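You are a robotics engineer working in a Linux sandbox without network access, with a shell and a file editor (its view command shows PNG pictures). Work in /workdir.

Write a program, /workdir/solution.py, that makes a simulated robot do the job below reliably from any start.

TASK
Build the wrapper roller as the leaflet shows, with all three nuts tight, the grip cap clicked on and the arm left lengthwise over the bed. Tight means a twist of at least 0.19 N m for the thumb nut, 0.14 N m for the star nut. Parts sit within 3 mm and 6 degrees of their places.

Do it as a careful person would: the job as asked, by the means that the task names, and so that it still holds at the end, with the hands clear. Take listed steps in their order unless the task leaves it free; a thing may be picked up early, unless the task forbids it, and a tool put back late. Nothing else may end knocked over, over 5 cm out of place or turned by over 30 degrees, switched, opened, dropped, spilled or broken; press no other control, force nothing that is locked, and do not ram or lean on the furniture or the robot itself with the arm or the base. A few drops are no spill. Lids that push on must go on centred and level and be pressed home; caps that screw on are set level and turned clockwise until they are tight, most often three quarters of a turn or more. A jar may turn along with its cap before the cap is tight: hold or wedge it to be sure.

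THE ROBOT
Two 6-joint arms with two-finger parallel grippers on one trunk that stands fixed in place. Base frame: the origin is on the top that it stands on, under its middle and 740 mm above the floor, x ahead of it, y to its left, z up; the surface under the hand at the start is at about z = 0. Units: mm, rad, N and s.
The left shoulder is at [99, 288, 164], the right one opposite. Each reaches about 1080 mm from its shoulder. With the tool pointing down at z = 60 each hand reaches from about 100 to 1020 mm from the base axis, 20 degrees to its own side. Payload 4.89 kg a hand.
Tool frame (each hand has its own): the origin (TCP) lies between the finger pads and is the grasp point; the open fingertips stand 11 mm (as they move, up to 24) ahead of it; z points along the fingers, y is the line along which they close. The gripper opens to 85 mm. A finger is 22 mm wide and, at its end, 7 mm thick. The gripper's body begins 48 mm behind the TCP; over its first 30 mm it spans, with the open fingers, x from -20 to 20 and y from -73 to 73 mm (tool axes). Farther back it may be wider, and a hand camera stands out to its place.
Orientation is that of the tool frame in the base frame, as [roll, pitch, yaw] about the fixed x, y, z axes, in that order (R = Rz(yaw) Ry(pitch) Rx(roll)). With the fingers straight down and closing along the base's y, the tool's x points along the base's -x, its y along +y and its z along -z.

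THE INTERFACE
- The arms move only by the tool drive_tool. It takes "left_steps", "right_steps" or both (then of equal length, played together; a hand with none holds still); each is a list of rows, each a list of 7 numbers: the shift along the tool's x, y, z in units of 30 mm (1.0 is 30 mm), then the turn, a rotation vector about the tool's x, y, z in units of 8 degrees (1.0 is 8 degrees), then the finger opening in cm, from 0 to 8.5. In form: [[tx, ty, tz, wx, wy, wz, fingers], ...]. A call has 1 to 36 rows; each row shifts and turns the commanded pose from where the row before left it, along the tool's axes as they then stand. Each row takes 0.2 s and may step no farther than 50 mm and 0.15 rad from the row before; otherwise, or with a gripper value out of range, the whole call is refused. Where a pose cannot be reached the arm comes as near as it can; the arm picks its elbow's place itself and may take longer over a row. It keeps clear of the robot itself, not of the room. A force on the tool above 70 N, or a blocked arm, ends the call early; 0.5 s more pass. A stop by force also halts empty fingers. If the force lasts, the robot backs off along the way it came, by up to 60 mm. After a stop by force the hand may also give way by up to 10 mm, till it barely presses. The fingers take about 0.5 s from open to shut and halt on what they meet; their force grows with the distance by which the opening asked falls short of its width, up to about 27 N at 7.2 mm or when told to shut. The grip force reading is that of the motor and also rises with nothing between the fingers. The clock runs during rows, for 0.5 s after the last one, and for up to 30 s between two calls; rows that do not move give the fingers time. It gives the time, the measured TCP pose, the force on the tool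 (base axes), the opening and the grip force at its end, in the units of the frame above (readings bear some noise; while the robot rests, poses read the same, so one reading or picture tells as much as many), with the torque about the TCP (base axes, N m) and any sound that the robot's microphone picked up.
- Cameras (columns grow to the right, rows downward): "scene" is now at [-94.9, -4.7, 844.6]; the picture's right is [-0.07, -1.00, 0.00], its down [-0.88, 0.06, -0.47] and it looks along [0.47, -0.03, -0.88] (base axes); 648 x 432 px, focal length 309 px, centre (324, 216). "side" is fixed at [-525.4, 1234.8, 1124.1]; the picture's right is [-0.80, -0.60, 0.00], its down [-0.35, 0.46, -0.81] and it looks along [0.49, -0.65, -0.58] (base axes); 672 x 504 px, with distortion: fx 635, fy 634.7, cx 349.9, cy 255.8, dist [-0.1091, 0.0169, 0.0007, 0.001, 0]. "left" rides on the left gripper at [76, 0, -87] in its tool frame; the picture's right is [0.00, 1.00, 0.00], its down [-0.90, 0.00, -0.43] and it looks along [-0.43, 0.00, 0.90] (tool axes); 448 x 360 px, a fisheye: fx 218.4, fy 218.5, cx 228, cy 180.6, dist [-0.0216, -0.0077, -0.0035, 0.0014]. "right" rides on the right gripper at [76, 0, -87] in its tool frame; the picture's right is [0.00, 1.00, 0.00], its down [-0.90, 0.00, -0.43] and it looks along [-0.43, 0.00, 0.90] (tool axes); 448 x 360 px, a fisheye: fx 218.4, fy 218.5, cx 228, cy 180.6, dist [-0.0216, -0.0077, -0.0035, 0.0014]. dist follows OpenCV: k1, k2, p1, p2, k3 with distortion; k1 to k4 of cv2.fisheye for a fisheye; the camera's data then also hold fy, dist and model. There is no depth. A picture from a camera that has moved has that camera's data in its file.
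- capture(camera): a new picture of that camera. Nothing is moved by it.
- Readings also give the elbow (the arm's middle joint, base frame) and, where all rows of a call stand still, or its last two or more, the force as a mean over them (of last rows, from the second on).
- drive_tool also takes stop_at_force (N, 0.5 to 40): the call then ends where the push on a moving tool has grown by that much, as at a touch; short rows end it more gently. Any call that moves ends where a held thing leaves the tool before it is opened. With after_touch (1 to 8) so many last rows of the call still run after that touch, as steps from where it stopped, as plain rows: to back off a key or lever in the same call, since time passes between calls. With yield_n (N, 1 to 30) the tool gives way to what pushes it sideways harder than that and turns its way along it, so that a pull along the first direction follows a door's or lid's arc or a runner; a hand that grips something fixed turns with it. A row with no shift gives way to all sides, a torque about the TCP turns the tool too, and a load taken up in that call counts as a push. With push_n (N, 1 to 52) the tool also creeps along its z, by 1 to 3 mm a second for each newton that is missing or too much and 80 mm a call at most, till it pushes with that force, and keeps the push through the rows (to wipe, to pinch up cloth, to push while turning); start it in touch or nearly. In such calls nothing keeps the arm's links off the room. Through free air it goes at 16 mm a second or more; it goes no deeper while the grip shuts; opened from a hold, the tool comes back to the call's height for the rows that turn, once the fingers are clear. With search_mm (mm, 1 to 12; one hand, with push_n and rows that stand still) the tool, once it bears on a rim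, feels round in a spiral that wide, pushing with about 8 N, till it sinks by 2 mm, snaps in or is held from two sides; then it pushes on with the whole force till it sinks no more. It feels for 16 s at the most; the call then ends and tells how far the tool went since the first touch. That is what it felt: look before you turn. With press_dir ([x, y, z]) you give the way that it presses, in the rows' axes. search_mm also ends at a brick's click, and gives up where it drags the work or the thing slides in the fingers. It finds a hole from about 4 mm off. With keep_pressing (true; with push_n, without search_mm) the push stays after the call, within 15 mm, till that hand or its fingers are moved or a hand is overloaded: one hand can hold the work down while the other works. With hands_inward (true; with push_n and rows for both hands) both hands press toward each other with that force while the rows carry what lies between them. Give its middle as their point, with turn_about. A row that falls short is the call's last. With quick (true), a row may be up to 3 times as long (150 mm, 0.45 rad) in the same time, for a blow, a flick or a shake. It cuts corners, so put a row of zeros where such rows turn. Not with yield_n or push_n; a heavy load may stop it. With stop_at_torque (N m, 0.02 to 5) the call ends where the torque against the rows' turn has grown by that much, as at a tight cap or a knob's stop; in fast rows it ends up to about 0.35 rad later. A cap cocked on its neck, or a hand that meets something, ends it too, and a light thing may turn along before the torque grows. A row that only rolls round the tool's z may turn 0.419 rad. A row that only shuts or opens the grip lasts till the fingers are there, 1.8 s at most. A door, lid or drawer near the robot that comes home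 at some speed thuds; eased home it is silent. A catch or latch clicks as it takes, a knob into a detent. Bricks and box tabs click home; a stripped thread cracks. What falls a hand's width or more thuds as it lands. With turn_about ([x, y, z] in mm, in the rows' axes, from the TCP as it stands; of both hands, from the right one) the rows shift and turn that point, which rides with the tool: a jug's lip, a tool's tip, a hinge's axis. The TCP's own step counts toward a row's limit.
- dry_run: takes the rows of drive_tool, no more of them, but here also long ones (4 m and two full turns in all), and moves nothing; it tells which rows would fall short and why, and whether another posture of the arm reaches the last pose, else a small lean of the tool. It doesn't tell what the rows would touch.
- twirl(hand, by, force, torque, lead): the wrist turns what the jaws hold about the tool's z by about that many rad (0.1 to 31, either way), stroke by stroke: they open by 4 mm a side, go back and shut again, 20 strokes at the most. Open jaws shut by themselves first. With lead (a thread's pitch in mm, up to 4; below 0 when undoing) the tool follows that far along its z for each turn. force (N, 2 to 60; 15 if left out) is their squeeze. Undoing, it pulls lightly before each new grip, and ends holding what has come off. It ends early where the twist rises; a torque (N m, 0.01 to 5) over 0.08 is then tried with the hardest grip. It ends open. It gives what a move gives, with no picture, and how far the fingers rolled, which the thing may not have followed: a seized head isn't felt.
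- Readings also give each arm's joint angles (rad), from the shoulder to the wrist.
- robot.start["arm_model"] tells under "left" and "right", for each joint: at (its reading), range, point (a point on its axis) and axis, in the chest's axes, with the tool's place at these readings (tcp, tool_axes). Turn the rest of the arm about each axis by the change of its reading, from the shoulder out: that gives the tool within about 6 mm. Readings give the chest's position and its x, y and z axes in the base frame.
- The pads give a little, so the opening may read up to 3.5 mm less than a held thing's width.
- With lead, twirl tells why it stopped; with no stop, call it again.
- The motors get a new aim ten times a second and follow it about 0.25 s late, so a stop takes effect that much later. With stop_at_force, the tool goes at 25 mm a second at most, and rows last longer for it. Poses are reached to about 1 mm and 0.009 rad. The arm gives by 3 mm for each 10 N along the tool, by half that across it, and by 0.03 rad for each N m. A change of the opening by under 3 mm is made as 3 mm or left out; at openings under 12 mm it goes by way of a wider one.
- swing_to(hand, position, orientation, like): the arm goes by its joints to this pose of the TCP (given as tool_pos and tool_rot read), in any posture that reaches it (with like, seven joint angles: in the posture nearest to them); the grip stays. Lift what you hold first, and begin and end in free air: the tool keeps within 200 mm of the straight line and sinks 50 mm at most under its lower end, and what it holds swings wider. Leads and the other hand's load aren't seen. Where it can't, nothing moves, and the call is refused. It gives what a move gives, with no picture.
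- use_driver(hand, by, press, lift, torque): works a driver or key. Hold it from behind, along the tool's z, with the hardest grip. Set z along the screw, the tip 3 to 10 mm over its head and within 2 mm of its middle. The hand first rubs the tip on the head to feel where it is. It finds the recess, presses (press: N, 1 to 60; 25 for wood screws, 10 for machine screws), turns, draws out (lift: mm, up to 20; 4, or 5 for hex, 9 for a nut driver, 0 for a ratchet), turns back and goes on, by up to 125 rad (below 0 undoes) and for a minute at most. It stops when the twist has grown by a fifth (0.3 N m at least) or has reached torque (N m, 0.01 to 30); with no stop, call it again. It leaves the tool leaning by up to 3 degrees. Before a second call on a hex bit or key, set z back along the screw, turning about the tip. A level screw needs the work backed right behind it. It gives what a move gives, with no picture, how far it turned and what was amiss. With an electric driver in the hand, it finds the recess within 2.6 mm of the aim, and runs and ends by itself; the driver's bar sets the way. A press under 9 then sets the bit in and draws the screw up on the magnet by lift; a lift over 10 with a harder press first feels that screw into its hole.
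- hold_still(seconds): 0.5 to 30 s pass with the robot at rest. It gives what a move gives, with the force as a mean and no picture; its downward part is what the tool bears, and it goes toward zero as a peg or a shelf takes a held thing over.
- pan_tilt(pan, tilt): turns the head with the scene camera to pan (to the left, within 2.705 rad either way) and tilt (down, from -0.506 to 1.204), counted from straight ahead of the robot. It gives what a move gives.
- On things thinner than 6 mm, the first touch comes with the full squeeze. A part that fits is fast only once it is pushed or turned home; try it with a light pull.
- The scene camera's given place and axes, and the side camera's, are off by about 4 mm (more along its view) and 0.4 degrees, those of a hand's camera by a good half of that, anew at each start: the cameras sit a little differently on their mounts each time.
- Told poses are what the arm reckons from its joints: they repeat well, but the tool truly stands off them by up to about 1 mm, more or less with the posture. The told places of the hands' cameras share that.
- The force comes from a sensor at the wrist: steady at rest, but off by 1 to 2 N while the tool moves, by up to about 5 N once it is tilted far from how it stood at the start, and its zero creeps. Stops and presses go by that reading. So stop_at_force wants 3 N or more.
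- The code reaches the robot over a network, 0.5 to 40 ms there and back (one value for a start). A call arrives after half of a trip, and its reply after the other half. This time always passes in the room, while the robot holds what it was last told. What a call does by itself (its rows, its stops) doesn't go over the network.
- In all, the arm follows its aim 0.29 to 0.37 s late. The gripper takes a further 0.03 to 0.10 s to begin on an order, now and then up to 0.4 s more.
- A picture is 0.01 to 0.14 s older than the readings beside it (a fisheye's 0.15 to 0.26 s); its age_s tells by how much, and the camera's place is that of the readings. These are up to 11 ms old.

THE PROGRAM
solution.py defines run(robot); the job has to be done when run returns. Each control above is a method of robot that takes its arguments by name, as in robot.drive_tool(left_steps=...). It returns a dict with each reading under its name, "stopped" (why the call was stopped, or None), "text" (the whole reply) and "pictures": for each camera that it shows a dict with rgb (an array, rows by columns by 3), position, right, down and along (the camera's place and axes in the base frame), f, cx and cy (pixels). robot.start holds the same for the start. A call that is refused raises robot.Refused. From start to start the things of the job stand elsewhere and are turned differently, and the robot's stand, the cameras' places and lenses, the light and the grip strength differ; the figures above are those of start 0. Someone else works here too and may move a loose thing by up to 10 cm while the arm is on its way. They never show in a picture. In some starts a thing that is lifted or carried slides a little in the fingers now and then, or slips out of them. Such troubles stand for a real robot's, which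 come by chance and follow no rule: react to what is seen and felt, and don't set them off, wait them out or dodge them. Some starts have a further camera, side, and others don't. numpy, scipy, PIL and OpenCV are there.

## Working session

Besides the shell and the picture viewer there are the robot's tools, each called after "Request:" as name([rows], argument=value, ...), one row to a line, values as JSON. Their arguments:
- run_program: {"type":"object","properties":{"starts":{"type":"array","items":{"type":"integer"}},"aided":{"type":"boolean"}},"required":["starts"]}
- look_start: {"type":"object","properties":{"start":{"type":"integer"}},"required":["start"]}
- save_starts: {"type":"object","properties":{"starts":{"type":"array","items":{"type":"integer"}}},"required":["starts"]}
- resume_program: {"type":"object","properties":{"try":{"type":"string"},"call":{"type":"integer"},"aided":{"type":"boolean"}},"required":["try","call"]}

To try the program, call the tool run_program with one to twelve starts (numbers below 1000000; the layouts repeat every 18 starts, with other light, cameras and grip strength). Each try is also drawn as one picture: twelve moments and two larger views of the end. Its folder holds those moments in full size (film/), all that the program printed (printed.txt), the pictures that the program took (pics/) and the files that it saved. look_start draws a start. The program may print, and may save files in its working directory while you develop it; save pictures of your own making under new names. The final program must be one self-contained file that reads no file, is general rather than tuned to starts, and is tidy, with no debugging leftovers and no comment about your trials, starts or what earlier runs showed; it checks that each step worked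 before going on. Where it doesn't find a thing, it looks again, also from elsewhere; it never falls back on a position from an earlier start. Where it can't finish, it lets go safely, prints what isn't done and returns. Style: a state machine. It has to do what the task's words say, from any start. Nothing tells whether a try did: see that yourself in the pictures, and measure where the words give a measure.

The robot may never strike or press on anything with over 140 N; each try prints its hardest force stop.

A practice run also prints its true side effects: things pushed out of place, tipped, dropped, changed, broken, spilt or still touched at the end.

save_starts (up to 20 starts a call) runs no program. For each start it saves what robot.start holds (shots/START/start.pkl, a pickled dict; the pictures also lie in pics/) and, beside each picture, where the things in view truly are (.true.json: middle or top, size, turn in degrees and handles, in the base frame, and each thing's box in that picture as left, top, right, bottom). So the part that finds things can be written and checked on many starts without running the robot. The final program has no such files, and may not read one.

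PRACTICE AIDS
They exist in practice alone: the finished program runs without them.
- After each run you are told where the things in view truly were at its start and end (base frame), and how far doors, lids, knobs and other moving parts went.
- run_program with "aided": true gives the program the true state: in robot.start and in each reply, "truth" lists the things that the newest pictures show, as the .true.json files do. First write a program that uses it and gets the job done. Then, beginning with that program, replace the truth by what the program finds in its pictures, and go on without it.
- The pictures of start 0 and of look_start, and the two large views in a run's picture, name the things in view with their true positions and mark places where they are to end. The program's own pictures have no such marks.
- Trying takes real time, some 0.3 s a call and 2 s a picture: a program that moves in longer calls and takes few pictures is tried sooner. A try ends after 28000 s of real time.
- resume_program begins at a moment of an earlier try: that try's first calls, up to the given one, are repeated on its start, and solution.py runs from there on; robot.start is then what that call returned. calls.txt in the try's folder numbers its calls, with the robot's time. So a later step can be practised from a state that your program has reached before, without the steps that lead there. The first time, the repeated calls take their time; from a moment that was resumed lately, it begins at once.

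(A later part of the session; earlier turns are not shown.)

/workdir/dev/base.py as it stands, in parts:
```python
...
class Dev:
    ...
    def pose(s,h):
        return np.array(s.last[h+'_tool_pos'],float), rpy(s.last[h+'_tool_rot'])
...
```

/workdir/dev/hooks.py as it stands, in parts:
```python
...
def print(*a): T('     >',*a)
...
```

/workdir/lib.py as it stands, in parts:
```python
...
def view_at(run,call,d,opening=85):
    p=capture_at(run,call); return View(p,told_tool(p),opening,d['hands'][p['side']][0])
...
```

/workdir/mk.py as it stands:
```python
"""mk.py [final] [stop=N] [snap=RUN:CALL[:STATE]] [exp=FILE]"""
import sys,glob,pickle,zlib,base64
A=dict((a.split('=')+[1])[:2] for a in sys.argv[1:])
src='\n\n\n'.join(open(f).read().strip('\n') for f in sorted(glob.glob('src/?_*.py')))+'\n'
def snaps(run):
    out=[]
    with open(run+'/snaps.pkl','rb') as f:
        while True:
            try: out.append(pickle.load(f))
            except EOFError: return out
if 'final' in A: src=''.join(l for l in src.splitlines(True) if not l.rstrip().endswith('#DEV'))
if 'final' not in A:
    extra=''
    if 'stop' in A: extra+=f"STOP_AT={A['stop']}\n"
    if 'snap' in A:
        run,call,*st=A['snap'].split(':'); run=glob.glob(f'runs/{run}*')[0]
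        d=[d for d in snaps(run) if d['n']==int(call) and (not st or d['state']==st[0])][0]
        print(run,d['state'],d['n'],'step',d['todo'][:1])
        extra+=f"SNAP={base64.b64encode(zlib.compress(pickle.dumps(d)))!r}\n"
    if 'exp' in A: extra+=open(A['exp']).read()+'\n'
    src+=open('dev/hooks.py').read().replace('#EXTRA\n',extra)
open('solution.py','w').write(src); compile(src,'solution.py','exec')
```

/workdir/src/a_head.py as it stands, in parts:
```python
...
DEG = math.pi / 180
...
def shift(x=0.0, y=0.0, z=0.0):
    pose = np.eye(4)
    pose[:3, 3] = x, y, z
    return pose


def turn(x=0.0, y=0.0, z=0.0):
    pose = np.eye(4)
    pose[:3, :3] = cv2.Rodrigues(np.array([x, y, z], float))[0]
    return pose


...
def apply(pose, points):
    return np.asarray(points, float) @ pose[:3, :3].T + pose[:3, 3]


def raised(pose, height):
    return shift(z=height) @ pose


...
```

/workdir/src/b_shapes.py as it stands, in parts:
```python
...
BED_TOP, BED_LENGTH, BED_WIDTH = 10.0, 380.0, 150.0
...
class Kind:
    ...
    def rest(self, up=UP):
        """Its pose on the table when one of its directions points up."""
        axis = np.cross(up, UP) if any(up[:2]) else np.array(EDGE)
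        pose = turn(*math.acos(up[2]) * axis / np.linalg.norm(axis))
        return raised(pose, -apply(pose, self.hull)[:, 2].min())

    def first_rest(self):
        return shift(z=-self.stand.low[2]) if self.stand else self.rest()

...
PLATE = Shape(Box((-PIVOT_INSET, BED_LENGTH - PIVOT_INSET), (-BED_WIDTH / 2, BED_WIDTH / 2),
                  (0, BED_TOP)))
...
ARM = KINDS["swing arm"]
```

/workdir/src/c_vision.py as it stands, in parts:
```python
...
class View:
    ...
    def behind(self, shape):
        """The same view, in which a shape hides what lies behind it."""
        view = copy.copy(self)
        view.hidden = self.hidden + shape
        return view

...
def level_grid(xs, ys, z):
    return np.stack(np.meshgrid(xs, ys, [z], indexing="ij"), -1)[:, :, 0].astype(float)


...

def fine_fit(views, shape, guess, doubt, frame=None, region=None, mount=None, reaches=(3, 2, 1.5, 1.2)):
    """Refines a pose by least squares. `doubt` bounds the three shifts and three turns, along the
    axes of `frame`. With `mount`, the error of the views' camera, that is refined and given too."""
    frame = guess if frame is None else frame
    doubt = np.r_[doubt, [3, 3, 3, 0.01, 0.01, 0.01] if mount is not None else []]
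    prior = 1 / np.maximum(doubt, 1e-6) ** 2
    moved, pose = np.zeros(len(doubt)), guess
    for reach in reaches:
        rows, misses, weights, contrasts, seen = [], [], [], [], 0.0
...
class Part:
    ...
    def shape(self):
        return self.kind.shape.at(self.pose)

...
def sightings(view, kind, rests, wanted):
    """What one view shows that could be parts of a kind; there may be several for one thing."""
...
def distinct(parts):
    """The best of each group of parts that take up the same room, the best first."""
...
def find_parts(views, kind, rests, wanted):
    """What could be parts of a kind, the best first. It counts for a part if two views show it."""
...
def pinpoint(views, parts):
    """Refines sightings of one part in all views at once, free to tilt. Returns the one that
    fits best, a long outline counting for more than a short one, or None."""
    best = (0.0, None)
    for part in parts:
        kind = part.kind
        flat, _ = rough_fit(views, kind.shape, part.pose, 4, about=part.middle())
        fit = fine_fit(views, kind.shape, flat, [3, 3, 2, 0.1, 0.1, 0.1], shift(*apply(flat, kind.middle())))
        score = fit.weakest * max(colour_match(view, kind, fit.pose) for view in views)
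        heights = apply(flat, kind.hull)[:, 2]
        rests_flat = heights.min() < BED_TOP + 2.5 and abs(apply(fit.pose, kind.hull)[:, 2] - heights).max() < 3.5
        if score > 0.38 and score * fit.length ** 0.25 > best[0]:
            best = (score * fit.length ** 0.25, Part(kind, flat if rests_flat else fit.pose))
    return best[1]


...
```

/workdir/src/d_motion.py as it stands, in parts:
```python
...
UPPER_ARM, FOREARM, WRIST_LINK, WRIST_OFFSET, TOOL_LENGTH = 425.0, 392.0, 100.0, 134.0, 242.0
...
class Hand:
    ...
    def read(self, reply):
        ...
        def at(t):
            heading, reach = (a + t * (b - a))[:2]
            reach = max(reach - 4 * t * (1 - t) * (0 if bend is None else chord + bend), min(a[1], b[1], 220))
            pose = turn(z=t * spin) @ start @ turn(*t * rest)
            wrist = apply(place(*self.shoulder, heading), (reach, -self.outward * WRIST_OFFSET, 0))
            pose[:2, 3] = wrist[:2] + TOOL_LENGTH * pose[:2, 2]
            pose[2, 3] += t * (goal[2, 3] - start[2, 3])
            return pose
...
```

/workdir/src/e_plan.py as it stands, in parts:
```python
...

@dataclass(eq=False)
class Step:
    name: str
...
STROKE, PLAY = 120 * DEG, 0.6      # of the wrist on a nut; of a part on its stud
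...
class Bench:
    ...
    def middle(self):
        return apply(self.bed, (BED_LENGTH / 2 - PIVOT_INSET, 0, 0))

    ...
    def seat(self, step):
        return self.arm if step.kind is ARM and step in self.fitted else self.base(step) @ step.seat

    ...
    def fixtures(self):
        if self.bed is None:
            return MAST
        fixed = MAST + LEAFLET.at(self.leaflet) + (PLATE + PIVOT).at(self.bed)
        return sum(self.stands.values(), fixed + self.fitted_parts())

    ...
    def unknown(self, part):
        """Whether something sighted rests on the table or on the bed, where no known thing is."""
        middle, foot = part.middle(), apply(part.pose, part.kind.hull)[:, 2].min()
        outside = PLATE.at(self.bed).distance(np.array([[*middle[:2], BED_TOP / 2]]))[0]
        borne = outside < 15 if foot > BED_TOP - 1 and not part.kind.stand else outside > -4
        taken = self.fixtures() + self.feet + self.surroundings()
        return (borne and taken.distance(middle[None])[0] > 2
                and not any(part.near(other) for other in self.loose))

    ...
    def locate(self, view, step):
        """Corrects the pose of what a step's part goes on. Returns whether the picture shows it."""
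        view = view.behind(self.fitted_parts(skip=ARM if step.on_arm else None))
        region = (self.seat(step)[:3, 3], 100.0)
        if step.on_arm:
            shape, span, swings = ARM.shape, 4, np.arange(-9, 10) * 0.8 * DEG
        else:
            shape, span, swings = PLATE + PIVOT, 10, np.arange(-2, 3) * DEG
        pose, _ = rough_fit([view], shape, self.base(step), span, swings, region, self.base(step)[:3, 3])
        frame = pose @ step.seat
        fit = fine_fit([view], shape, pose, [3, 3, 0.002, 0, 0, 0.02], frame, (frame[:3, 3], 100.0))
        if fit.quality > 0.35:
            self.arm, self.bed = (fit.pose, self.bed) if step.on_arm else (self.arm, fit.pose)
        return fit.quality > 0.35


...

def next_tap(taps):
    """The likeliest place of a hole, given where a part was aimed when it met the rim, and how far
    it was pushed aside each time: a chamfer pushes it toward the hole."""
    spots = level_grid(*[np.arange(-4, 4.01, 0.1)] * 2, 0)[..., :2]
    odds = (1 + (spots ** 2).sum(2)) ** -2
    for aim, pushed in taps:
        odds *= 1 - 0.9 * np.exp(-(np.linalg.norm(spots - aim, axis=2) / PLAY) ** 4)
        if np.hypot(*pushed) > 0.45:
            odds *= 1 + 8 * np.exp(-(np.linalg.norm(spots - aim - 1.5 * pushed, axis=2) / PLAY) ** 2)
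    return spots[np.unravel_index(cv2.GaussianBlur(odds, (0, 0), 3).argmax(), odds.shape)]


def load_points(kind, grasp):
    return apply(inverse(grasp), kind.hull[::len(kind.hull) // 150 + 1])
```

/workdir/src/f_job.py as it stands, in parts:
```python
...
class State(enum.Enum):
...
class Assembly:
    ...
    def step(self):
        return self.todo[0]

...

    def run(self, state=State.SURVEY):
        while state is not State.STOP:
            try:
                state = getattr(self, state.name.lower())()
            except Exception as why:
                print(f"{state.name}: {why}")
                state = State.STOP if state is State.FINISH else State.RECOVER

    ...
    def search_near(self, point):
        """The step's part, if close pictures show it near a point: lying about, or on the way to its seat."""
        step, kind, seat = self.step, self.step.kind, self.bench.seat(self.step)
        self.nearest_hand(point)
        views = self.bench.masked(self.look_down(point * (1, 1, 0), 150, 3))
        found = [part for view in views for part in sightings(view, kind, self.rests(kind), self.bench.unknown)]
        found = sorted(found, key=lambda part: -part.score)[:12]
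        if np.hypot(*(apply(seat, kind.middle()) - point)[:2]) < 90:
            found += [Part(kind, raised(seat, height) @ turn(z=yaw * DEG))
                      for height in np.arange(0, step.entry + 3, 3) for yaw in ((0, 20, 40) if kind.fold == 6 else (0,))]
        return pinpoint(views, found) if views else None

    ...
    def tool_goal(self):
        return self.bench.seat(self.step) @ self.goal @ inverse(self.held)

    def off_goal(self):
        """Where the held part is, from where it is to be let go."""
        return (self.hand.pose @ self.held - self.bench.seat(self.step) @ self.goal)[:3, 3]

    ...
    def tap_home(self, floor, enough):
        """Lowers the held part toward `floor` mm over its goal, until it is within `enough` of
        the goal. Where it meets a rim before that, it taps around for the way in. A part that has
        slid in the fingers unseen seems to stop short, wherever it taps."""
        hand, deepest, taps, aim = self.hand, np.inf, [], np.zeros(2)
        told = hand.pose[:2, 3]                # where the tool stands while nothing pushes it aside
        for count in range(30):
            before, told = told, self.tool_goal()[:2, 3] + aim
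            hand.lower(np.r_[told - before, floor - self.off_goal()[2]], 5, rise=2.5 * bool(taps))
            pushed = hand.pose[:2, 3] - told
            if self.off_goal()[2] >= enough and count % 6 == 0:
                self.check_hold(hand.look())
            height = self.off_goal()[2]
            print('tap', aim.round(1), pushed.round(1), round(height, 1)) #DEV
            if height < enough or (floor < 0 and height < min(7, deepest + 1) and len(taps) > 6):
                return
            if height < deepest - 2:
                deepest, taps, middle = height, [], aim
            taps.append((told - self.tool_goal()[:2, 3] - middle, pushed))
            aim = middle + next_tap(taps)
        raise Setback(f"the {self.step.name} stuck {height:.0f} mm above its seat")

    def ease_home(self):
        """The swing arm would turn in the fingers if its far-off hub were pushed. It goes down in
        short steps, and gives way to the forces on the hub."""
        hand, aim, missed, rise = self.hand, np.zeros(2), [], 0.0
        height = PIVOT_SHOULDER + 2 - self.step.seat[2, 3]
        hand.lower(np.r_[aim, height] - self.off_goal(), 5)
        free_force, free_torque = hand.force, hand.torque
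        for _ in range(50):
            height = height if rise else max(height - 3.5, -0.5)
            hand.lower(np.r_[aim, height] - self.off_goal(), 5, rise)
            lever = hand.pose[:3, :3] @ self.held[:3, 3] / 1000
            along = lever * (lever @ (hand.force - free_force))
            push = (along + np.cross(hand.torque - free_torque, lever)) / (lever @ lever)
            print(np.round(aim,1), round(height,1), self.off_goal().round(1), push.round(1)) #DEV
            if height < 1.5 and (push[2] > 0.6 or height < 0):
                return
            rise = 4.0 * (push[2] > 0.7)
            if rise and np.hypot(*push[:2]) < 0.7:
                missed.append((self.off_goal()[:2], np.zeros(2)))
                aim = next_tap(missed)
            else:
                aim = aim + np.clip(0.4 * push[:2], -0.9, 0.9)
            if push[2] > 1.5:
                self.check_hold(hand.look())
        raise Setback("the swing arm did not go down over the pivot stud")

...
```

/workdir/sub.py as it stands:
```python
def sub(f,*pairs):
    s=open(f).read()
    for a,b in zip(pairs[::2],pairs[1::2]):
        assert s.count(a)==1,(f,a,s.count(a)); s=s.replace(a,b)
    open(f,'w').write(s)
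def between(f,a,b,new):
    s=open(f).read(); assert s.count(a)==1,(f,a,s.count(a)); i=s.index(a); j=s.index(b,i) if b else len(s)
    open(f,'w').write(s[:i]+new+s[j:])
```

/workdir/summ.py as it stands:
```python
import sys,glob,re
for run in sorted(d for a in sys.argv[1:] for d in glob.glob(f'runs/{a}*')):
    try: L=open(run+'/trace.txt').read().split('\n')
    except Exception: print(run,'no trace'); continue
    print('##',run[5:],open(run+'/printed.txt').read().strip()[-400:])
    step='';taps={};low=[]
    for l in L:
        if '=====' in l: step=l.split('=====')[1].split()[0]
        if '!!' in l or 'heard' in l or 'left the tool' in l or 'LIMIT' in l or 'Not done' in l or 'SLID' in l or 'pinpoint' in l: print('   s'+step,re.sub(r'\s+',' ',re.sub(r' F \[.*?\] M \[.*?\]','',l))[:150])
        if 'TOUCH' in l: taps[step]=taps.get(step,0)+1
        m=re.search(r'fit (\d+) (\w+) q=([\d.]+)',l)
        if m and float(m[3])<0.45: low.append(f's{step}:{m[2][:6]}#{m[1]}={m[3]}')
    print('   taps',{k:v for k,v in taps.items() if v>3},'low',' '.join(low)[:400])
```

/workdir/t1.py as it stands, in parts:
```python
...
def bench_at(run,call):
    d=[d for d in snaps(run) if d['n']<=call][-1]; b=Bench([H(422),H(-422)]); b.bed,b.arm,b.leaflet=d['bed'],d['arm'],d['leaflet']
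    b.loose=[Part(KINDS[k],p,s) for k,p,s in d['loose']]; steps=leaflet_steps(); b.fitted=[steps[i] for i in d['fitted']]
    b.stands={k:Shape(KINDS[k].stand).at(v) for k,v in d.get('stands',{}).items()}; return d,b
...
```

```bash
cd /workdir && sed -n '/===== 6 /,/===== 7 /p' runs/037_start52/trace.txt | grep -A28 "INSERT wall" | head -24 | cut -c1-170;  sed -n '/===== 6 /,/===== 7 /p' runs/037_start43/trace.txt | grep "tap\|PLAN\|TOUCH" | cut -c1-170; for s in 0 3; do sed -n "/===== $s /,/FASTEN wall\|VERIFY wall/p" runs/037_start43/trace.txt | grep "tap\|PLAN" | cut -c1-170; done
```

```text
312   546 INSERT wall 966 cpu 36
313   546    fit 46 check_hold q=0.67 w=0.46 seen=0.76 d= [ 0.18  0.12 -0.    0.    0.   -0.06] at [434.07 -39.6   76.9 ] -89.8
313   546    fit 47 locate q=0.63 w=0.61 seen=0.29 d= [ 0.93 -2.96 -0.    0.   -0.   -1.65] at [401.51  95.81  18.07] -88.5
314   549    l drive 7  [435.9, -46.5, 84.5] F [0.39, 0.69, -0.74] M [-0.12, 0.07, -0.01] w 14.0  
315   551    l drive 16 {'force': 5} [436.7, -46.7, 79.7] F [0.1, 1.3, 0.3] M [-0.23, 0.05, -0.03] w 14.0 row 8: TOUCH 
316   551    fit 48 check_hold q=0.66 w=0.46 seen=0.76 d= [-0.12  0.04 -0.    0.   -0.   -0.04] at [437.03 -49.06  45.11] -88.6
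316   551      > tap [0. 0.] [ 0.6 -0.3] 14.0
317   553    l drive 16 {'force': 5} [437.1, -47.0, 79.6] F [0.3, 0.8, 0.3] M [-0.22, 0.1, -0.03] w 14.0 row 7: TOUCH 
317   553      > tap [ 0.8 -0.5] [ 0.3 -0.3] 13.9
318   555    l drive 15 {'force': 5} [436.8, -46.1, 79.5] F [0.2, 1.4, 0.6] M [-0.23, 0.09, -0.05] w 14.0 row 7: TOUCH 
318   555      > tap [0.7 0.2] [ 0.1 -0.1] 13.8
319   557    l drive 15 {'force': 5} [435.8, -46.1, 79.7] F [0.6, 1.2, 0.8] M [-0.23, 0.1, -0.07] w 14.0 row 7: TOUCH 
319   557      > tap [-0.4  0.4] [ 0.2 -0.3] 14.0
320   559    l drive 16 {'force': 5} [436.6, -47.3, 79.6] F [0.3, 1.1, 0.1] M [-0.32, 0.06, -0.03] w 14.0 row 7: TOUCH 
320   559      > tap [ 0.3 -0.9] [ 0.3 -0.2] 13.9
321   561    l drive 15 {'force': 5} [437.9, -46.7, 80.0] F [0.1, 0.9, 0.6] M [-0.13, 0.1, -0.02] w 14.0 row 7: TOUCH 
321   561      > tap [ 1.3 -0.6] [0.6 0.1] 14.3
322   563    l drive 16 {'force': 5} [438.4, -46.6, 80.0] F [0.3, 1.0, 0.5] M [-0.13, 0.11, -0.04] w 14.0 row 7: TOUCH 
323   563    fit 49 check_hold q=0.72 w=0.47 seen=0.75 d= [-0.    0.05 -0.    0.   -0.   -0.08] at [438.78 -48.89  45.41] -88.5
323   563      > tap [ 1.8 -0.2] [ 0.6 -0.2] 14.3
324   565    l drive 16 {'force': 5} [438.8, -46.5, 80.0] F [0.0, 0.9, 0.6] M [-0.14, 0.02, -0.03] w 14.0 row 7: TOUCH 
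324   565      > tap [ 2.5 -0.5] [0.3 0.2] 14.3
325   567    l drive 16 {'force': 5} [434.9, -47.1, 78.8] F [-0.3, 0.8, -0.4] M [-0.31, 0.03, -0.15] w 14.0 row 7: TOUCH 
325   567      > tap [-0.7 -0.5] [-0.4 -0.4] 13.1
285   485 PLAN left part [ 208.63 -418.48    0.  ] grasp [ 4.43  0.   34.67  0.   25.    0.  ] pick [-67.32 737.8  -22.12 -11.95 153.01] goal [0. 0. 0. 0. 0. 0.] cpu 4.6
299   521    l drive 16 {'force': 5} [449.6, -52.6, 74.9] F [-0.4, -0.1, 1.7] M [0.0, -0.05, 0.05] w 14.0 row 10: TOUCH 
300   521      > tap [0. 0.] [0.6 0.1] 9.4
301   523    l drive 13 {'force': 5} [449.7, -52.6, 74.8] F [-1.1, -0.2, 1.7] M [-0.03, -0.06, 0.0] w 14.0 row 7: TOUCH 
301   523      > tap [0.7 0.1] [-0. -0.] 9.3
302   525    l drive 13 {'force': 5} [449.7, -52.6, 74.9] F [-1.1, 0.2, 1.5] M [-0.08, -0.1, 0.04] w 14.0 row 7: TOUCH 
302   525      > tap [0.5 0.6] [ 0.2 -0.5] 9.4
303   527    l drive 13 {'force': 5} [449.6, -53.0, 74.9] F [-0.5, -0.1, 1.3] M [0.01, -0.02, 0.05] w 14.0 row 7: TOUCH 
303   527      > tap [ 0.7 -0.4] [-0.1  0.1] 9.4
304   529    l drive 13 {'force': 5} [450.1, -52.6, 75.2] F [-1.5, -0.4, 0.2] M [0.03, -0.09, 0.02] w 14.0 row 7: TOUCH 
304   529      > tap [1.2 0.1] [-0.1 -0. ] 9.7
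305   531    l drive 13 {'force': 5} [449.2, -53.0, 75.1] F [0.2, 0.4, 1.0] M [0.02, 0.02, 0.04] w 14.0 row 7: TOUCH 
305   531      > tap [ 0.2 -0.5] [-0.   0.2] 9.6
306   533    l drive 13 {'force': 5} [448.7, -52.8, 73.0] F [-0.7, -0.6, 0.8] M [0.09, -0.04, -0.01] w 14.0 row 8: TOUCH 
307   533      > tap [-0.4  0.4] [ 0.1 -0.5] 7.5
308   535    l drive 12 {'force': 5} [448.9, -52.9, 72.8] F [-0.2, 0.4, 2.0] M [0.09, -0.03, 0.02] w 14.0 row 7: TOUCH 
308   535      > tap [-0.5 -0.5] [0.4 0.3] 7.3
309   537    l drive 12 {'force': 5} [448.9, -52.9, 72.5] F [-0.8, 0.0, 0.3] M [0.0, -0.06, 0.0] w 14.0 row 7: TOUCH 
309   537      > tap [0. 0.] [-0.1 -0.2] 7.0
310   539    l drive 12 {'force': 5} [449.2, -53.3, 72.1] F [-0.1, 0.4, 2.3] M [0.13, -0.03, 0.02] w 14.0 row 8: TOUCH 
310   539      > tap [ 0.2 -0.6] [-0. -0.] 6.7
311   541    l drive 12 {'force': 5} [448.7, -53.1, 72.4] F [0.2, -0.1, 2.0] M [0.15, -0.02, 0.01] w 14.0 row 7: TOUCH 
311   541      > tap [-0.6  0.2] [ 0.3 -0.6] 6.9
312   543    l drive 12 {'force': 5} [448.8, -53.3, 72.4] F [-0.1, 1.0, 2.4] M [0.11, -0.05, -0.02] w 14.0 row 7: TOUCH 
312   543      > tap [-0.4 -1. ] [0.2 0.4] 6.9
313   545    l drive 12 {'force': 5} [448.3, -53.4, 72.5] F [-1.2, 0.2, 0.5] M [0.04, -0.12, -0.06] w 14.0 row 7: TOUCH 
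314   545      > tap [-1.  -0.6] [ 0.3 -0.1] 7.0
315   547    l drive 12 {'force': 5} [449.2, -52.9, 72.3] F [-0.3, 0.2, 2.2] M [0.14, -0.07, 0.01] w 14.0 row 7: TOUCH 
315   547      > tap [ 0.3 -0.2] [-0.1 -0. ] 6.8
316   549    l drive 12 {'force': 5} [449.0, -53.1, 72.4] F [-0.6, 1.1, 2.0] M [0.2, -0.07, 0.02] w 14.0 row 7: TOUCH 
316   549      > tap [ 0.1 -1.2] [-0.1  0.8] 6.9
 79   112 PLAN left part [344. 417.  -0.] grasp [ 0.   0.  25.2  0.   0.   0. ] pick [ 27.58 250.3    0.    -0.    32.43] goal [ 0.  0.  0.  0.  0. 60.] cpu 0.5
 93   150      > tap [0. 0.] [ 0.1 -0.2] 38.0
 94   151      > tap [ 0.4 -0.3] [ 0.6 -0.7] 39.1
 95   153      > tap [ 1.1 -1.1] [ 0.5 -0. ] 38.7
 96   155      > tap [ 1.7 -1.2] [-0.2  0.1] 38.7
 97   157      > tap [-0.5 -0.5] [-0.2  0.3] 37.5
 98   159      > tap [0.4 0.6] [-0.5 -0.2] 37.5
 99   164      > tap [-0.6  0.5] [ 0.  -0.2] 0.4
158   247 PLAN right part [ 363.1  -529.68    0.  ] grasp [ 0.    0.   28.43  0.    0.    0.  ] pick [-44.46 293.02  -0.    -0.    15.4 ] goal [  0.   0.   0.   0.   0. 1
173   275      > tap [0. 0.] [1.1 0. ] 12.0
174   277      > tap [1.2 0.1] [ 0.9 -0.1] 12.0
175   279      > tap [2. 0.] [ 1.6 -0. ] 12.0
176   281      > tap [ 0.5 -0.5] [0.9 0.3] 12.1
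177   283      > tap [ 1.8 -0.3] [ 1.6 -0. ] 11.9
178   285      > tap [1.8 0.4] [1.5 0.2] 12.1
180   287      > tap [0.4 0.6] [1.  0.4] 11.9
181   289      > tap [1.5 0.9] [1.1 0.1] 11.9
182   292      > tap [2.4 0.5] [1.4 0.4] 11.8
183   294      > tap [4.  0.4] [1.4 0.1] 11.8
184   296      > tap [-0.7 -0.2] [1.  0.9] 10.4
```

```bash
cd /workdir && cp -r src src_bak_037 && cat > /tmp/e.py <<'EOF'
exec(open('sub.py').read())
E='src/e_plan.py'; J='src/f_job.py'; V='src/c_vision.py'
sub(E,'''        borne = outside < 15 if foot > BED_TOP - 1 and not part.kind.stand else outside > -4
''','''        borne = outside > -4 if foot < BED_TOP - 1 else outside < 15 or part.kind.stand is not None
''')
sub(E,'''        region = (self.seat(step)[:3, 3], 100.0)
''','''        region = (self.seat(step)[:3, 3], 170.0)
''','''        frame = pose @ step.seat
        fit = fine_fit([view], shape, pose, [3, 3, 0.002, 0, 0, 0.02], frame, (frame[:3, 3], 100.0))
''','''        pose = fine_fit([view], shape, pose, [3, 3, 0.002, 0, 0, 0.02], pose @ step.seat, region).pose
        frame = pose @ step.seat               # far edges tell the heading, near ones the place
        fit = fine_fit([view], shape, pose, [3, 3, 0.002, 0, 0, 0.002], frame, (frame[:3, 3], 100.0))
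''')
between(E,'def next_tap','def load_points','''def next_tap(taps):
    """Where to aim for a hole, given for each tap on its rim the aim, how far the part strayed from
    that, and the height. A chamfer pushes the part toward the hole and lets it sink a little;
    what all taps have in common is the arm's own doing."""
    aims, strays, heights = map(np.array, zip(*taps))
    common = np.median(strays, 0) * (len(taps) > 1)
    spots = level_grid(*[np.arange(-4, 4.01, 0.1)] * 2, 0)[..., :2]
    odds = (1 + (spots ** 2).sum(2)) ** -2

    def near(spot, radius, power=2):
        return np.exp(-(np.linalg.norm(spots - spot, axis=2) / radius) ** power)

    for spot, pushed, depth in zip(aims + common, strays - common, np.median(heights) - heights):
        odds *= 1 - 0.9 * near(spot, PLAY, 4)
        odds *= 1 + 8 * near(spot + 1.5 * pushed, PLAY) * (np.hypot(*pushed) > 0.45) + 3 * near(spot, 1.5) * (depth > 0.6)
    return spots[np.unravel_index(cv2.GaussianBlur(odds, (0, 0), 3).argmax(), odds.shape)] - common


''')
sub(J,'taps.append((told - self.tool_goal()[:2, 3] - middle, pushed))','taps.append((told - self.tool_goal()[:2, 3] - middle, strayed, height))',
 'pushed = hand.pose[:2, 3] - told','strayed = hand.pose[:2, 3] - told',"pushed.round(1), round(height, 1)) #DEV","strayed.round(1), round(height, 1)) #DEV",
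 'missed.append((self.off_goal()[:2], np.zeros(2)))','missed.append((self.off_goal()[:2], np.zeros(2), 0.0))')
sub(V,'''        fit = fine_fit(views, kind.shape, flat, [3, 3, 2, 0.1, 0.1, 0.1], shift(*apply(flat, kind.middle())))
''','''        fit = fine_fit(views, kind.shape, flat, [3, 3, 2, 0.1, 0.1, 0.1], shift(*apply(flat, kind.middle())),
                       reaches=(6, 5, 4) * (np.ptp(kind.hull) > 100) + REACHES)
''','''region=None, mount=None, reaches=(3, 2, 1.5, 1.2)):''','''region=None, mount=None, reaches=REACHES):''',
'''@dataclass
class Fit:''','''REACHES = (3, 2, 1.5, 1.2)         # pixels within which an edge is looked for, round by round


@dataclass
class Fit:''')
EOF
cat sub.py; python3 /tmp/e.py; sed -n '/^def pinpoint/,/^def find_plate/p' src/c_vision.py; cat > t4.py <<'EOF'
from t1 import *
run='037_start50'; calls=[143,146,149]
d,b=bench_at(run,143); kind=ARM
views=[view_at(run,c,d,85).behind(b.fixtures()+b.feet) for c in calls]
rests=[raised(kind.rest(),h) for h in (0,10)]+[kind.first_rest()]
found=sorted([p for v in views for p in sightings(v,kind,rests,b.unknown)],key=lambda p:-p.score)[:12]
print([round(p.score,2) for p in found]); p=pinpoint(views,found); print(p.pose, p.middle())
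views=[view_at(run,c,d,85).behind(b.fixtures()+b.feet) for c in (154,157,160,165,168,171)]
print([(p.middle().round(),round(p.score,2)) for p in find_parts(views,kind,rests,b.unknown)])
for t in ([((0,0),(1.1,0),12)],[((0,0),(1.1,0),12),((1.2,.1),(.9,-.1),12)],[((0,0),(1.1,0),12),((1.2,.1),(.9,-.1),12),((-1,0),(1,0),12)]): print(next_tap(t))
EOF
python3 t4.py
```

```text
def sub(f,*pairs):
    s=open(f).read()
    for a,b in zip(pairs[::2],pairs[1::2]):
        assert s.count(a)==1,(f,a,s.count(a)); s=s.replace(a,b)
    open(f,'w').write(s)
def between(f,a,b,new):
    s=open(f).read(); assert s.count(a)==1,(f,a,s.count(a)); i=s.index(a); j=s.index(b,i) if b else len(s)
    open(f,'w').write(s[:i]+new+s[j:])
def pinpoint(views, parts):
    """Refines sightings of one part in all views at once, free to tilt. Returns the one that
    fits best, a long outline counting for more than a short one, or None."""
    best = (0.0, None)
    for part in parts:
        kind = part.kind
        flat, _ = rough_fit(views, kind.shape, part.pose, 4, about=part.middle())
        fit = fine_fit(views, kind.shape, flat, [3, 3, 2, 0.1, 0.1, 0.1], shift(*apply(flat, kind.middle())),
                       reaches=(6, 5, 4) * (np.ptp(kind.hull) > 100) + REACHES)
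        score = fit.weakest * max(colour_match(view, kind, fit.pose) for view in views)
        heights = apply(flat, kind.hull)[:, 2]
        rests_flat = heights.min() < BED_TOP + 2.5 and abs(apply(fit.pose, kind.hull)[:, 2] - heights).max() < 3.5
        if score > 0.38 and score * fit.length ** 0.25 > best[0]:
            best = (score * fit.length ** 0.25, Part(kind, flat if rests_flat else fit.pose))
    return best[1]


def find_plate(views):
[np.float64(0.52), np.float64(0.47), np.float64(0.41), np.float64(0.4), np.float64(0.31), np.float64(0.3), np.float64(0.27), np.float64(0.24), np.float64(0.23), np.float64(0.23)]Traceback (most recent call last):
  File "/workdir/t4.py", line 7, in <module>
    print([round(p.score,2) for p in found]); p=pinpoint(views,found); print(p.pose, p.middle())
                                                ~~~~~~~~^^^^^^^^^^^^^
  File "<string>", line 794, in pinpoint
TypeError: can't multiply sequence by non-int of type 'numpy.bool'
```

```bash
cd /workdir && cat > /tmp/e.py <<'EOF'
exec(open('sub.py').read())
V='src/c_vision.py'
sub(V,'''        fit = fine_fit(views, kind.shape, flat, [3, 3, 2, 0.1, 0.1, 0.1], shift(*apply(flat, kind.middle())),
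                       reaches=(6, 5, 4) * (np.ptp(kind.hull) > 100) + REACHES)
''','''        reaches = (6, 5, 4) + REACHES if np.ptp(kind.hull) > 100 else REACHES
        fit = fine_fit(views, kind.shape, flat, [3, 3, 2, 0.1, 0.1, 0.1], shift(*apply(flat, kind.middle())),
                       reaches=reaches)
''')
EOF
python3 /tmp/e.py; python3 t4.py; python3 t1.py; python3 mk.py snap=037_start50:138:SEARCH stop=5
```

```text
[np.float64(0.52), np.float64(0.47), np.float64(0.41), np.float64(0.4), np.float64(0.31), np.float64(0.3), np.float64(0.27), np.float64(0.24), np.float64(0.23), np.float64(0.23)]
[[  0.13   0.99   0.04 229.53]
 [ -0.99   0.13   0.04  80.36]
 [  0.03  -0.04   1.    10.96]
 [  0.     0.     0.     1.  ]] [253.39 -62.18  68.69]
[(array([250., -62.,  66.]), np.float64(0.47))]
[1.2 0. ]
[-1.1   0.05]
[-1.6  0.3]
cap [345, 348] 0.6
    2.82 0.91 94 [239. 393.   6.] [0.01 0.02 1.  ]
    2.52 0.75 125 [239. 393.   6.] [ 0.01  0.02 -1.  ]
cap [389, 392] 0.6
    2.86 0.92 93 [239. 393.   7.] [0.03 0.02 1.  ]
    2.51 0.75 126 [239. 393.   7.] [-0.02  0.02 -1.  ]
cap [429] 0.1
cap [412] 0.1
star nut [188, 191, 194] 4.1
    2.97 0.76 232 [ 266. -312.    8.] [ 0.03 -0.08 -1.  ]
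    2.06 0.58 156 [ 265. -310.    6.] [-0.01 -0.07  1.  ]
star nut [220, 223, 226] 2.9
    2.78 0.75 186 [ 203. -147.    9.] [-0.01  0.01  1.  ]
    1.82 0.44 289 [ 203. -146.   10.] [-0.07  0.07 -1.  ]
star nut [269, 272, 275] 5.6
    2.69 0.73 186 [ 203. -147.    8.] [ 0.03 -0.01  1.  ]
    1.88 0.46 289 [ 204. -146.    9.] [-0.1   0.05 -0.99]
thumb nut [146, 149, 152] 5.3
    2.91 0.75 223 [ 227. -240.    6.] [-0.07 -0.07  1.  ]
    2.25 0.58 228 [ 224. -241.    8.] [ 0.56 -0.    0.83]
collar [468, 475, 482] 0.8
    2.89 0.76 208 [190. 295.   4.] [0.05 0.02 1.  ]
    0.96 0.25 202 [182. 305.  15.] [ 0.99 -0.    0.14]
bearing block [527, 530, 533] 1.9
    2.79 0.64 364 [228.  97.   8.] [ 1.   -0.03  0.05]
    2.07 0.48 350 [227.  98.  16.] [0.04 1.   0.08]
grip [584, 587, 590] 0.9
    3.11 0.70 385 [433. 436.  15.] [ 1.    0.   -0.01]
collar [251, 254, 257] 0.3
swing arm [123, 126, 129] 3.5
    3.74 0.53 2576 [277.  -9.  60.] [-0.01  0.06  1.  ]
cover [345, 348, 351] 1.5
    0.51 0.13 229 [ 60. 341.   8.] [ 1.   -0.02  0.02]
cover [363, 366, 369] 1.2
    1.12 0.27 282 [346. -56.  16.] [ 0.99 -0.01 -0.13]
    1.03 0.32 104 [ 508. -253.    8.] [ 0.98 -0.    0.19]
cover [428, 431, 434] 1.4
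    0.78 0.17 401 [ 179. -626.    3.] [0.14 0.   0.99]
    0.77 0.17 425 [ 191. -635.    9.] [ 0.99  0.07 -0.13]
cover [445, 448, 451] 0.8
runs/037_start50 SEARCH 138 step [1]
```

```bash
cd /workdir && python3 mk.py snap=037_start50:138:SEARCH stop=3
```

```text
runs/037_start50 SEARCH 138 step [1]
```

Request:
resume_program(try="runs/037_start50", call=138)

```text
start 50: the program ran to its end; ended at 338 s after 64 calls; force stops 0; side effects: none; picture: runs/038_start50/film.png
truly, at the start (base frame, mm): roller bed middle [302.0, -53.0, 30.0], turned -92.0 degrees; swing arm middle [133.0, -94.0, 61.0], turned -83.0 degrees; brass collar middle [141.0, 105.0, 4.0], turned -96.0 degrees; brass collar middle [98.0, 213.0, 4.0], turned -130.0 degrees; brass collar middle [331.0, 420.0, 4.0], turned -94.0 degrees; bearing block middle [35.0, 125.0, 13.0], turned -119.0 degrees; bearing cover middle [247.0, 374.0, 5.0], turned 103.0 degrees; bearing block middle [293.0, 187.0, 13.0], turned -143.0 degrees; bearing cover middle [358.0, 277.0, 5.0], turned -54.0 degrees; dough wiper middle [283.0, -462.0, 13.0], turned -32.0 degrees; steel drum middle [429.0, -410.0, 27.0], turned 19.0 degrees; wooden grip middle [474.0, 334.0, 38.0], turned 61.0 degrees; thumb nut middle [230.0, -363.0, 8.0], turned -100.0 degrees; thumb nut middle [172.0, -324.0, 8.0], turned -135.0 degrees; star nut middle [150.0, -508.0, 9.0], turned 90.0 degrees; grip cap middle [22.0, 262.0, 8.0], turned -123.0 degrees
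truly, at the end (base frame, mm): roller bed middle [302.0, -53.0, 30.0], turned -92.0 degrees; swing arm middle [304.0, -44.0, 68.0], turned -92.0 degrees; brass collar middle [307.0, 101.0, 14.0], turned -38.0 degrees; brass collar middle [98.0, 213.0, 4.0], turned -130.0 degrees; brass collar middle [307.0, 101.0, 44.0], turned 157.0 degrees; bearing block middle [35.0, 125.0, 13.0], turned -119.0 degrees; bearing cover middle [247.0, 374.0, 5.0], turned 103.0 degrees; bearing block middle [293.0, 187.0, 13.0], turned -143.0 degrees; bearing cover middle [358.0, 277.0, 5.0], turned -54.0 degrees; dough wiper middle [283.0, -462.0, 13.0], turned -32.0 degrees; steel drum middle [429.0, -410.0, 27.0], turned 19.0 degrees; wooden grip middle [474.0, 334.0, 38.0], turned 61.0 degrees; thumb nut middle [230.0, -363.0, 8.0], turned -100.0 degrees; thumb nut middle [172.0, -324.0, 8.0], turned -135.0 degrees; star nut middle [150.0, -508.0, 9.0], turned 90.0 degrees; grip cap middle [22.0, 262.0, 8.0], turned -123.0 degrees
calls 202 time 338.1 todo 12
```

```bash
cd /workdir && python3 summ.py 038 && grep "tap\|locate\|PLAN" runs/038_start50/trace.txt | cut -c1-170; python3 mk.py final && wc solution.py && awk 'length>120' solution.py | wc -l && awk '{ if (length>m) m=length } END {print m}' solution.py
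```

```text
## 038_start50 calls 202 time 338.1 todo 12
   s 149 239 pinpoint 3 26 ('swing arm', array([253.7 , -61.79, 68.75]), array([ 0.03, -0.04, 1. ]))
   taps {} low 
153   257 PLAN left part [229.82  80.83  11.24] grasp [167.   31.   26.8   0.    0.    0. ] pick [-50.44 526.75  -0.1   -2.94 -32.22] goal [0. 0. 0. 0. 0. 0.] cpu 0.2
156   263    fit 2 locate q=0.77 w=0.67 seen=0.98 d= [-0.37  0.05 -0.   -0.    0.    0.24] at [306.56 101.62   0.19] -91.8
156   263    fit 3 locate q=0.78 w=0.61 seen=0.97 d= [ 0.    0.06 -0.   -0.    0.    0.01] at [306.62 101.61   0.19] -91.8
185   306 PLAN left part [332.62 421.14  -0.  ] grasp [ 0.   0.  25.2  0.   0.   0. ] pick [ 29.74 237.3   -0.     0.    30.27] goal [ 0.  0.  0.  0.  0. 45.] cpu 0.3
196   328    fit 11 locate q=0.74 w=0.66 seen=0.84 d= [ 0.32  0.44 -0.   -0.    0.   -0.26] at [307.05 101.28   0.19] -92.0
196   328    fit 12 locate q=0.70 w=0.66 seen=0.84 d= [ 0.01  0.02 -0.   -0.   -0.   -0.  ] at [307.07 101.27   0.19] -92.0
198   334      > tap [0. 0.] [-0.3 -0.5] 0.4
202   338    fit 13 locate q=0.79 w=0.70 seen=0.86 d= [-0.17 -0.29 -0.   -0.    0.   -0.03] at [306.78 101.46   0.19] -92.0
202   338    fit 14 locate q=0.76 w=0.70 seen=0.84 d= [-0.    0.02 -0.   -0.   -0.    0.01] at [306.81 101.46   0.19] -92.0
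  2079  12722 103363 solution.py
6
123
```

```bash
cd /workdir && awk 'length>120 {print FILENAME": "FNR": "$0}' src/*.py; python3 - <<'EOF'
import ast,re
s=open('/workdir/solution.py').read(); t=ast.parse(s)
names=set()
for n in ast.walk(t):
    if isinstance(n,(ast.FunctionDef,ast.ClassDef)): names.add(n.name)
    if isinstance(n,ast.Name) and isinstance(n.ctx,ast.Store): names.add(n.id)
    if isinstance(n,ast.Attribute) and isinstance(n.ctx,ast.Store): names.add(n.attr)
    if isinstance(n,(ast.Import,ast.ImportFrom)): names|={a.asname or a.name for a in n.names}
print([n for n in names if len(re.findall(r'\b'+n+r'\b',s))<2])
EOF
```

```text
src/d_motion.py: 114:         wrist = np.array([reach, -self.outward * WRIST_OFFSET, pose[2, 3] - TOOL_LENGTH * pose[2, 2] - self.shoulder[2]])
src/d_motion.py: 238:         misses = [np.linalg.norm((pose - self.pose)[:3, 3]) + 100 * abs(pose - self.pose)[:3, :3].max() for pose in poses]
src/e_plan.py: 227:         plate = fine_fit([view.behind(ARM.shape.at(self.arm)) for view in views], PLATE, self.bed, [3, 3, 0.1, 0, 0, 0.02])
src/e_plan.py: 313:         odds *= 1 + 8 * near(spot + 1.5 * pushed, PLAY) * (np.hypot(*pushed) > 0.45) + 3 * near(spot, 1.5) * (depth > 0.6)
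src/f_job.py: 122:         found = distinct([part for kind in kinds for part in find_parts(views, kind, [kind.first_rest()], bench.unknown)])
src/f_job.py: 213:                       for height in np.arange(0, step.entry + 3, 3) for yaw in ((0, 20, 40) if kind.fold == 6 else (0,))]
['press', '__add__', 'search', 'carry', 'recover', 'verify', 'set_down', 'pick', 'finish', '__post_init__', 'inspect', 'fasten', 'straighten']
```

```bash
cd /workdir && cat > /tmp/e.py <<'EOF'
exec(open('sub.py').read())
D='src/d_motion.py'; E='src/e_plan.py'; J='src/f_job.py'
sub(D,'''        wrist = np.array([reach, -self.outward * WRIST_OFFSET, pose[2, 3] - TOOL_LENGTH * pose[2, 2] - self.shoulder[2]])
''','''        height = pose[2, 3] - TOOL_LENGTH * pose[2, 2] - self.shoulder[2]
        wrist = np.array([reach, -self.outward * WRIST_OFFSET, height])
''','''        misses = [np.linalg.norm((pose - self.pose)[:3, 3]) + 100 * abs(pose - self.pose)[:3, :3].max() for pose in poses]
''','''        misses = [np.linalg.norm(off[:3, 3]) + 100 * abs(off[:3, :3]).max() for off in np.array(poses) - self.pose]
''')
sub(E,'''        plate = fine_fit([view.behind(ARM.shape.at(self.arm)) for view in views], PLATE, self.bed, [3, 3, 0.1, 0, 0, 0.02])
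''','''        under = [view.behind(ARM.shape.at(self.arm)) for view in views]
        plate = fine_fit(under, PLATE, self.bed, [3, 3, 0.1, 0, 0, 0.02])
''','''        odds *= 1 + 8 * near(spot + 1.5 * pushed, PLAY) * (np.hypot(*pushed) > 0.45) + 3 * near(spot, 1.5) * (depth > 0.6)
''','''        odds *= 1 + 8 * near(spot + 1.5 * pushed, PLAY) * (np.hypot(*pushed) > 0.45)
        odds *= 1 + 3 * near(spot, 1.5) * (depth > 0.6)
''')
sub(J,'''        found = distinct([part for kind in kinds for part in find_parts(views, kind, [kind.first_rest()], bench.unknown)])
''','''        found = distinct([part for kind in kinds
                          for part in find_parts(views, kind, [kind.first_rest()], bench.unknown)])
''','''            found += [Part(kind, raised(seat, height) @ turn(z=yaw * DEG))
                      for height in np.arange(0, step.entry + 3, 3) for yaw in ((0, 20, 40) if kind.fold == 6 else (0,))]
''','''            yaws = (0, 20, 40) if kind.fold == 6 else (0,)
            found += [Part(kind, raised(seat, height) @ turn(z=yaw * DEG))
                      for height in np.arange(0, step.entry + 3, 3) for yaw in yaws]
''','''    def run(self, state=State.SURVEY):
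        while''','''    def run(self, state=State.SURVEY):
        """Each state is the method of its name, and returns the next. Whatever goes wrong leads to RECOVER."""
        while''')
EOF
python3 /tmp/e.py && python3 dryplan.py 6 && python3 mk.py
```

```text
6 i6 o6 l15 l l r l32 l32 r rg8 l l r r l25 l r* 8
```

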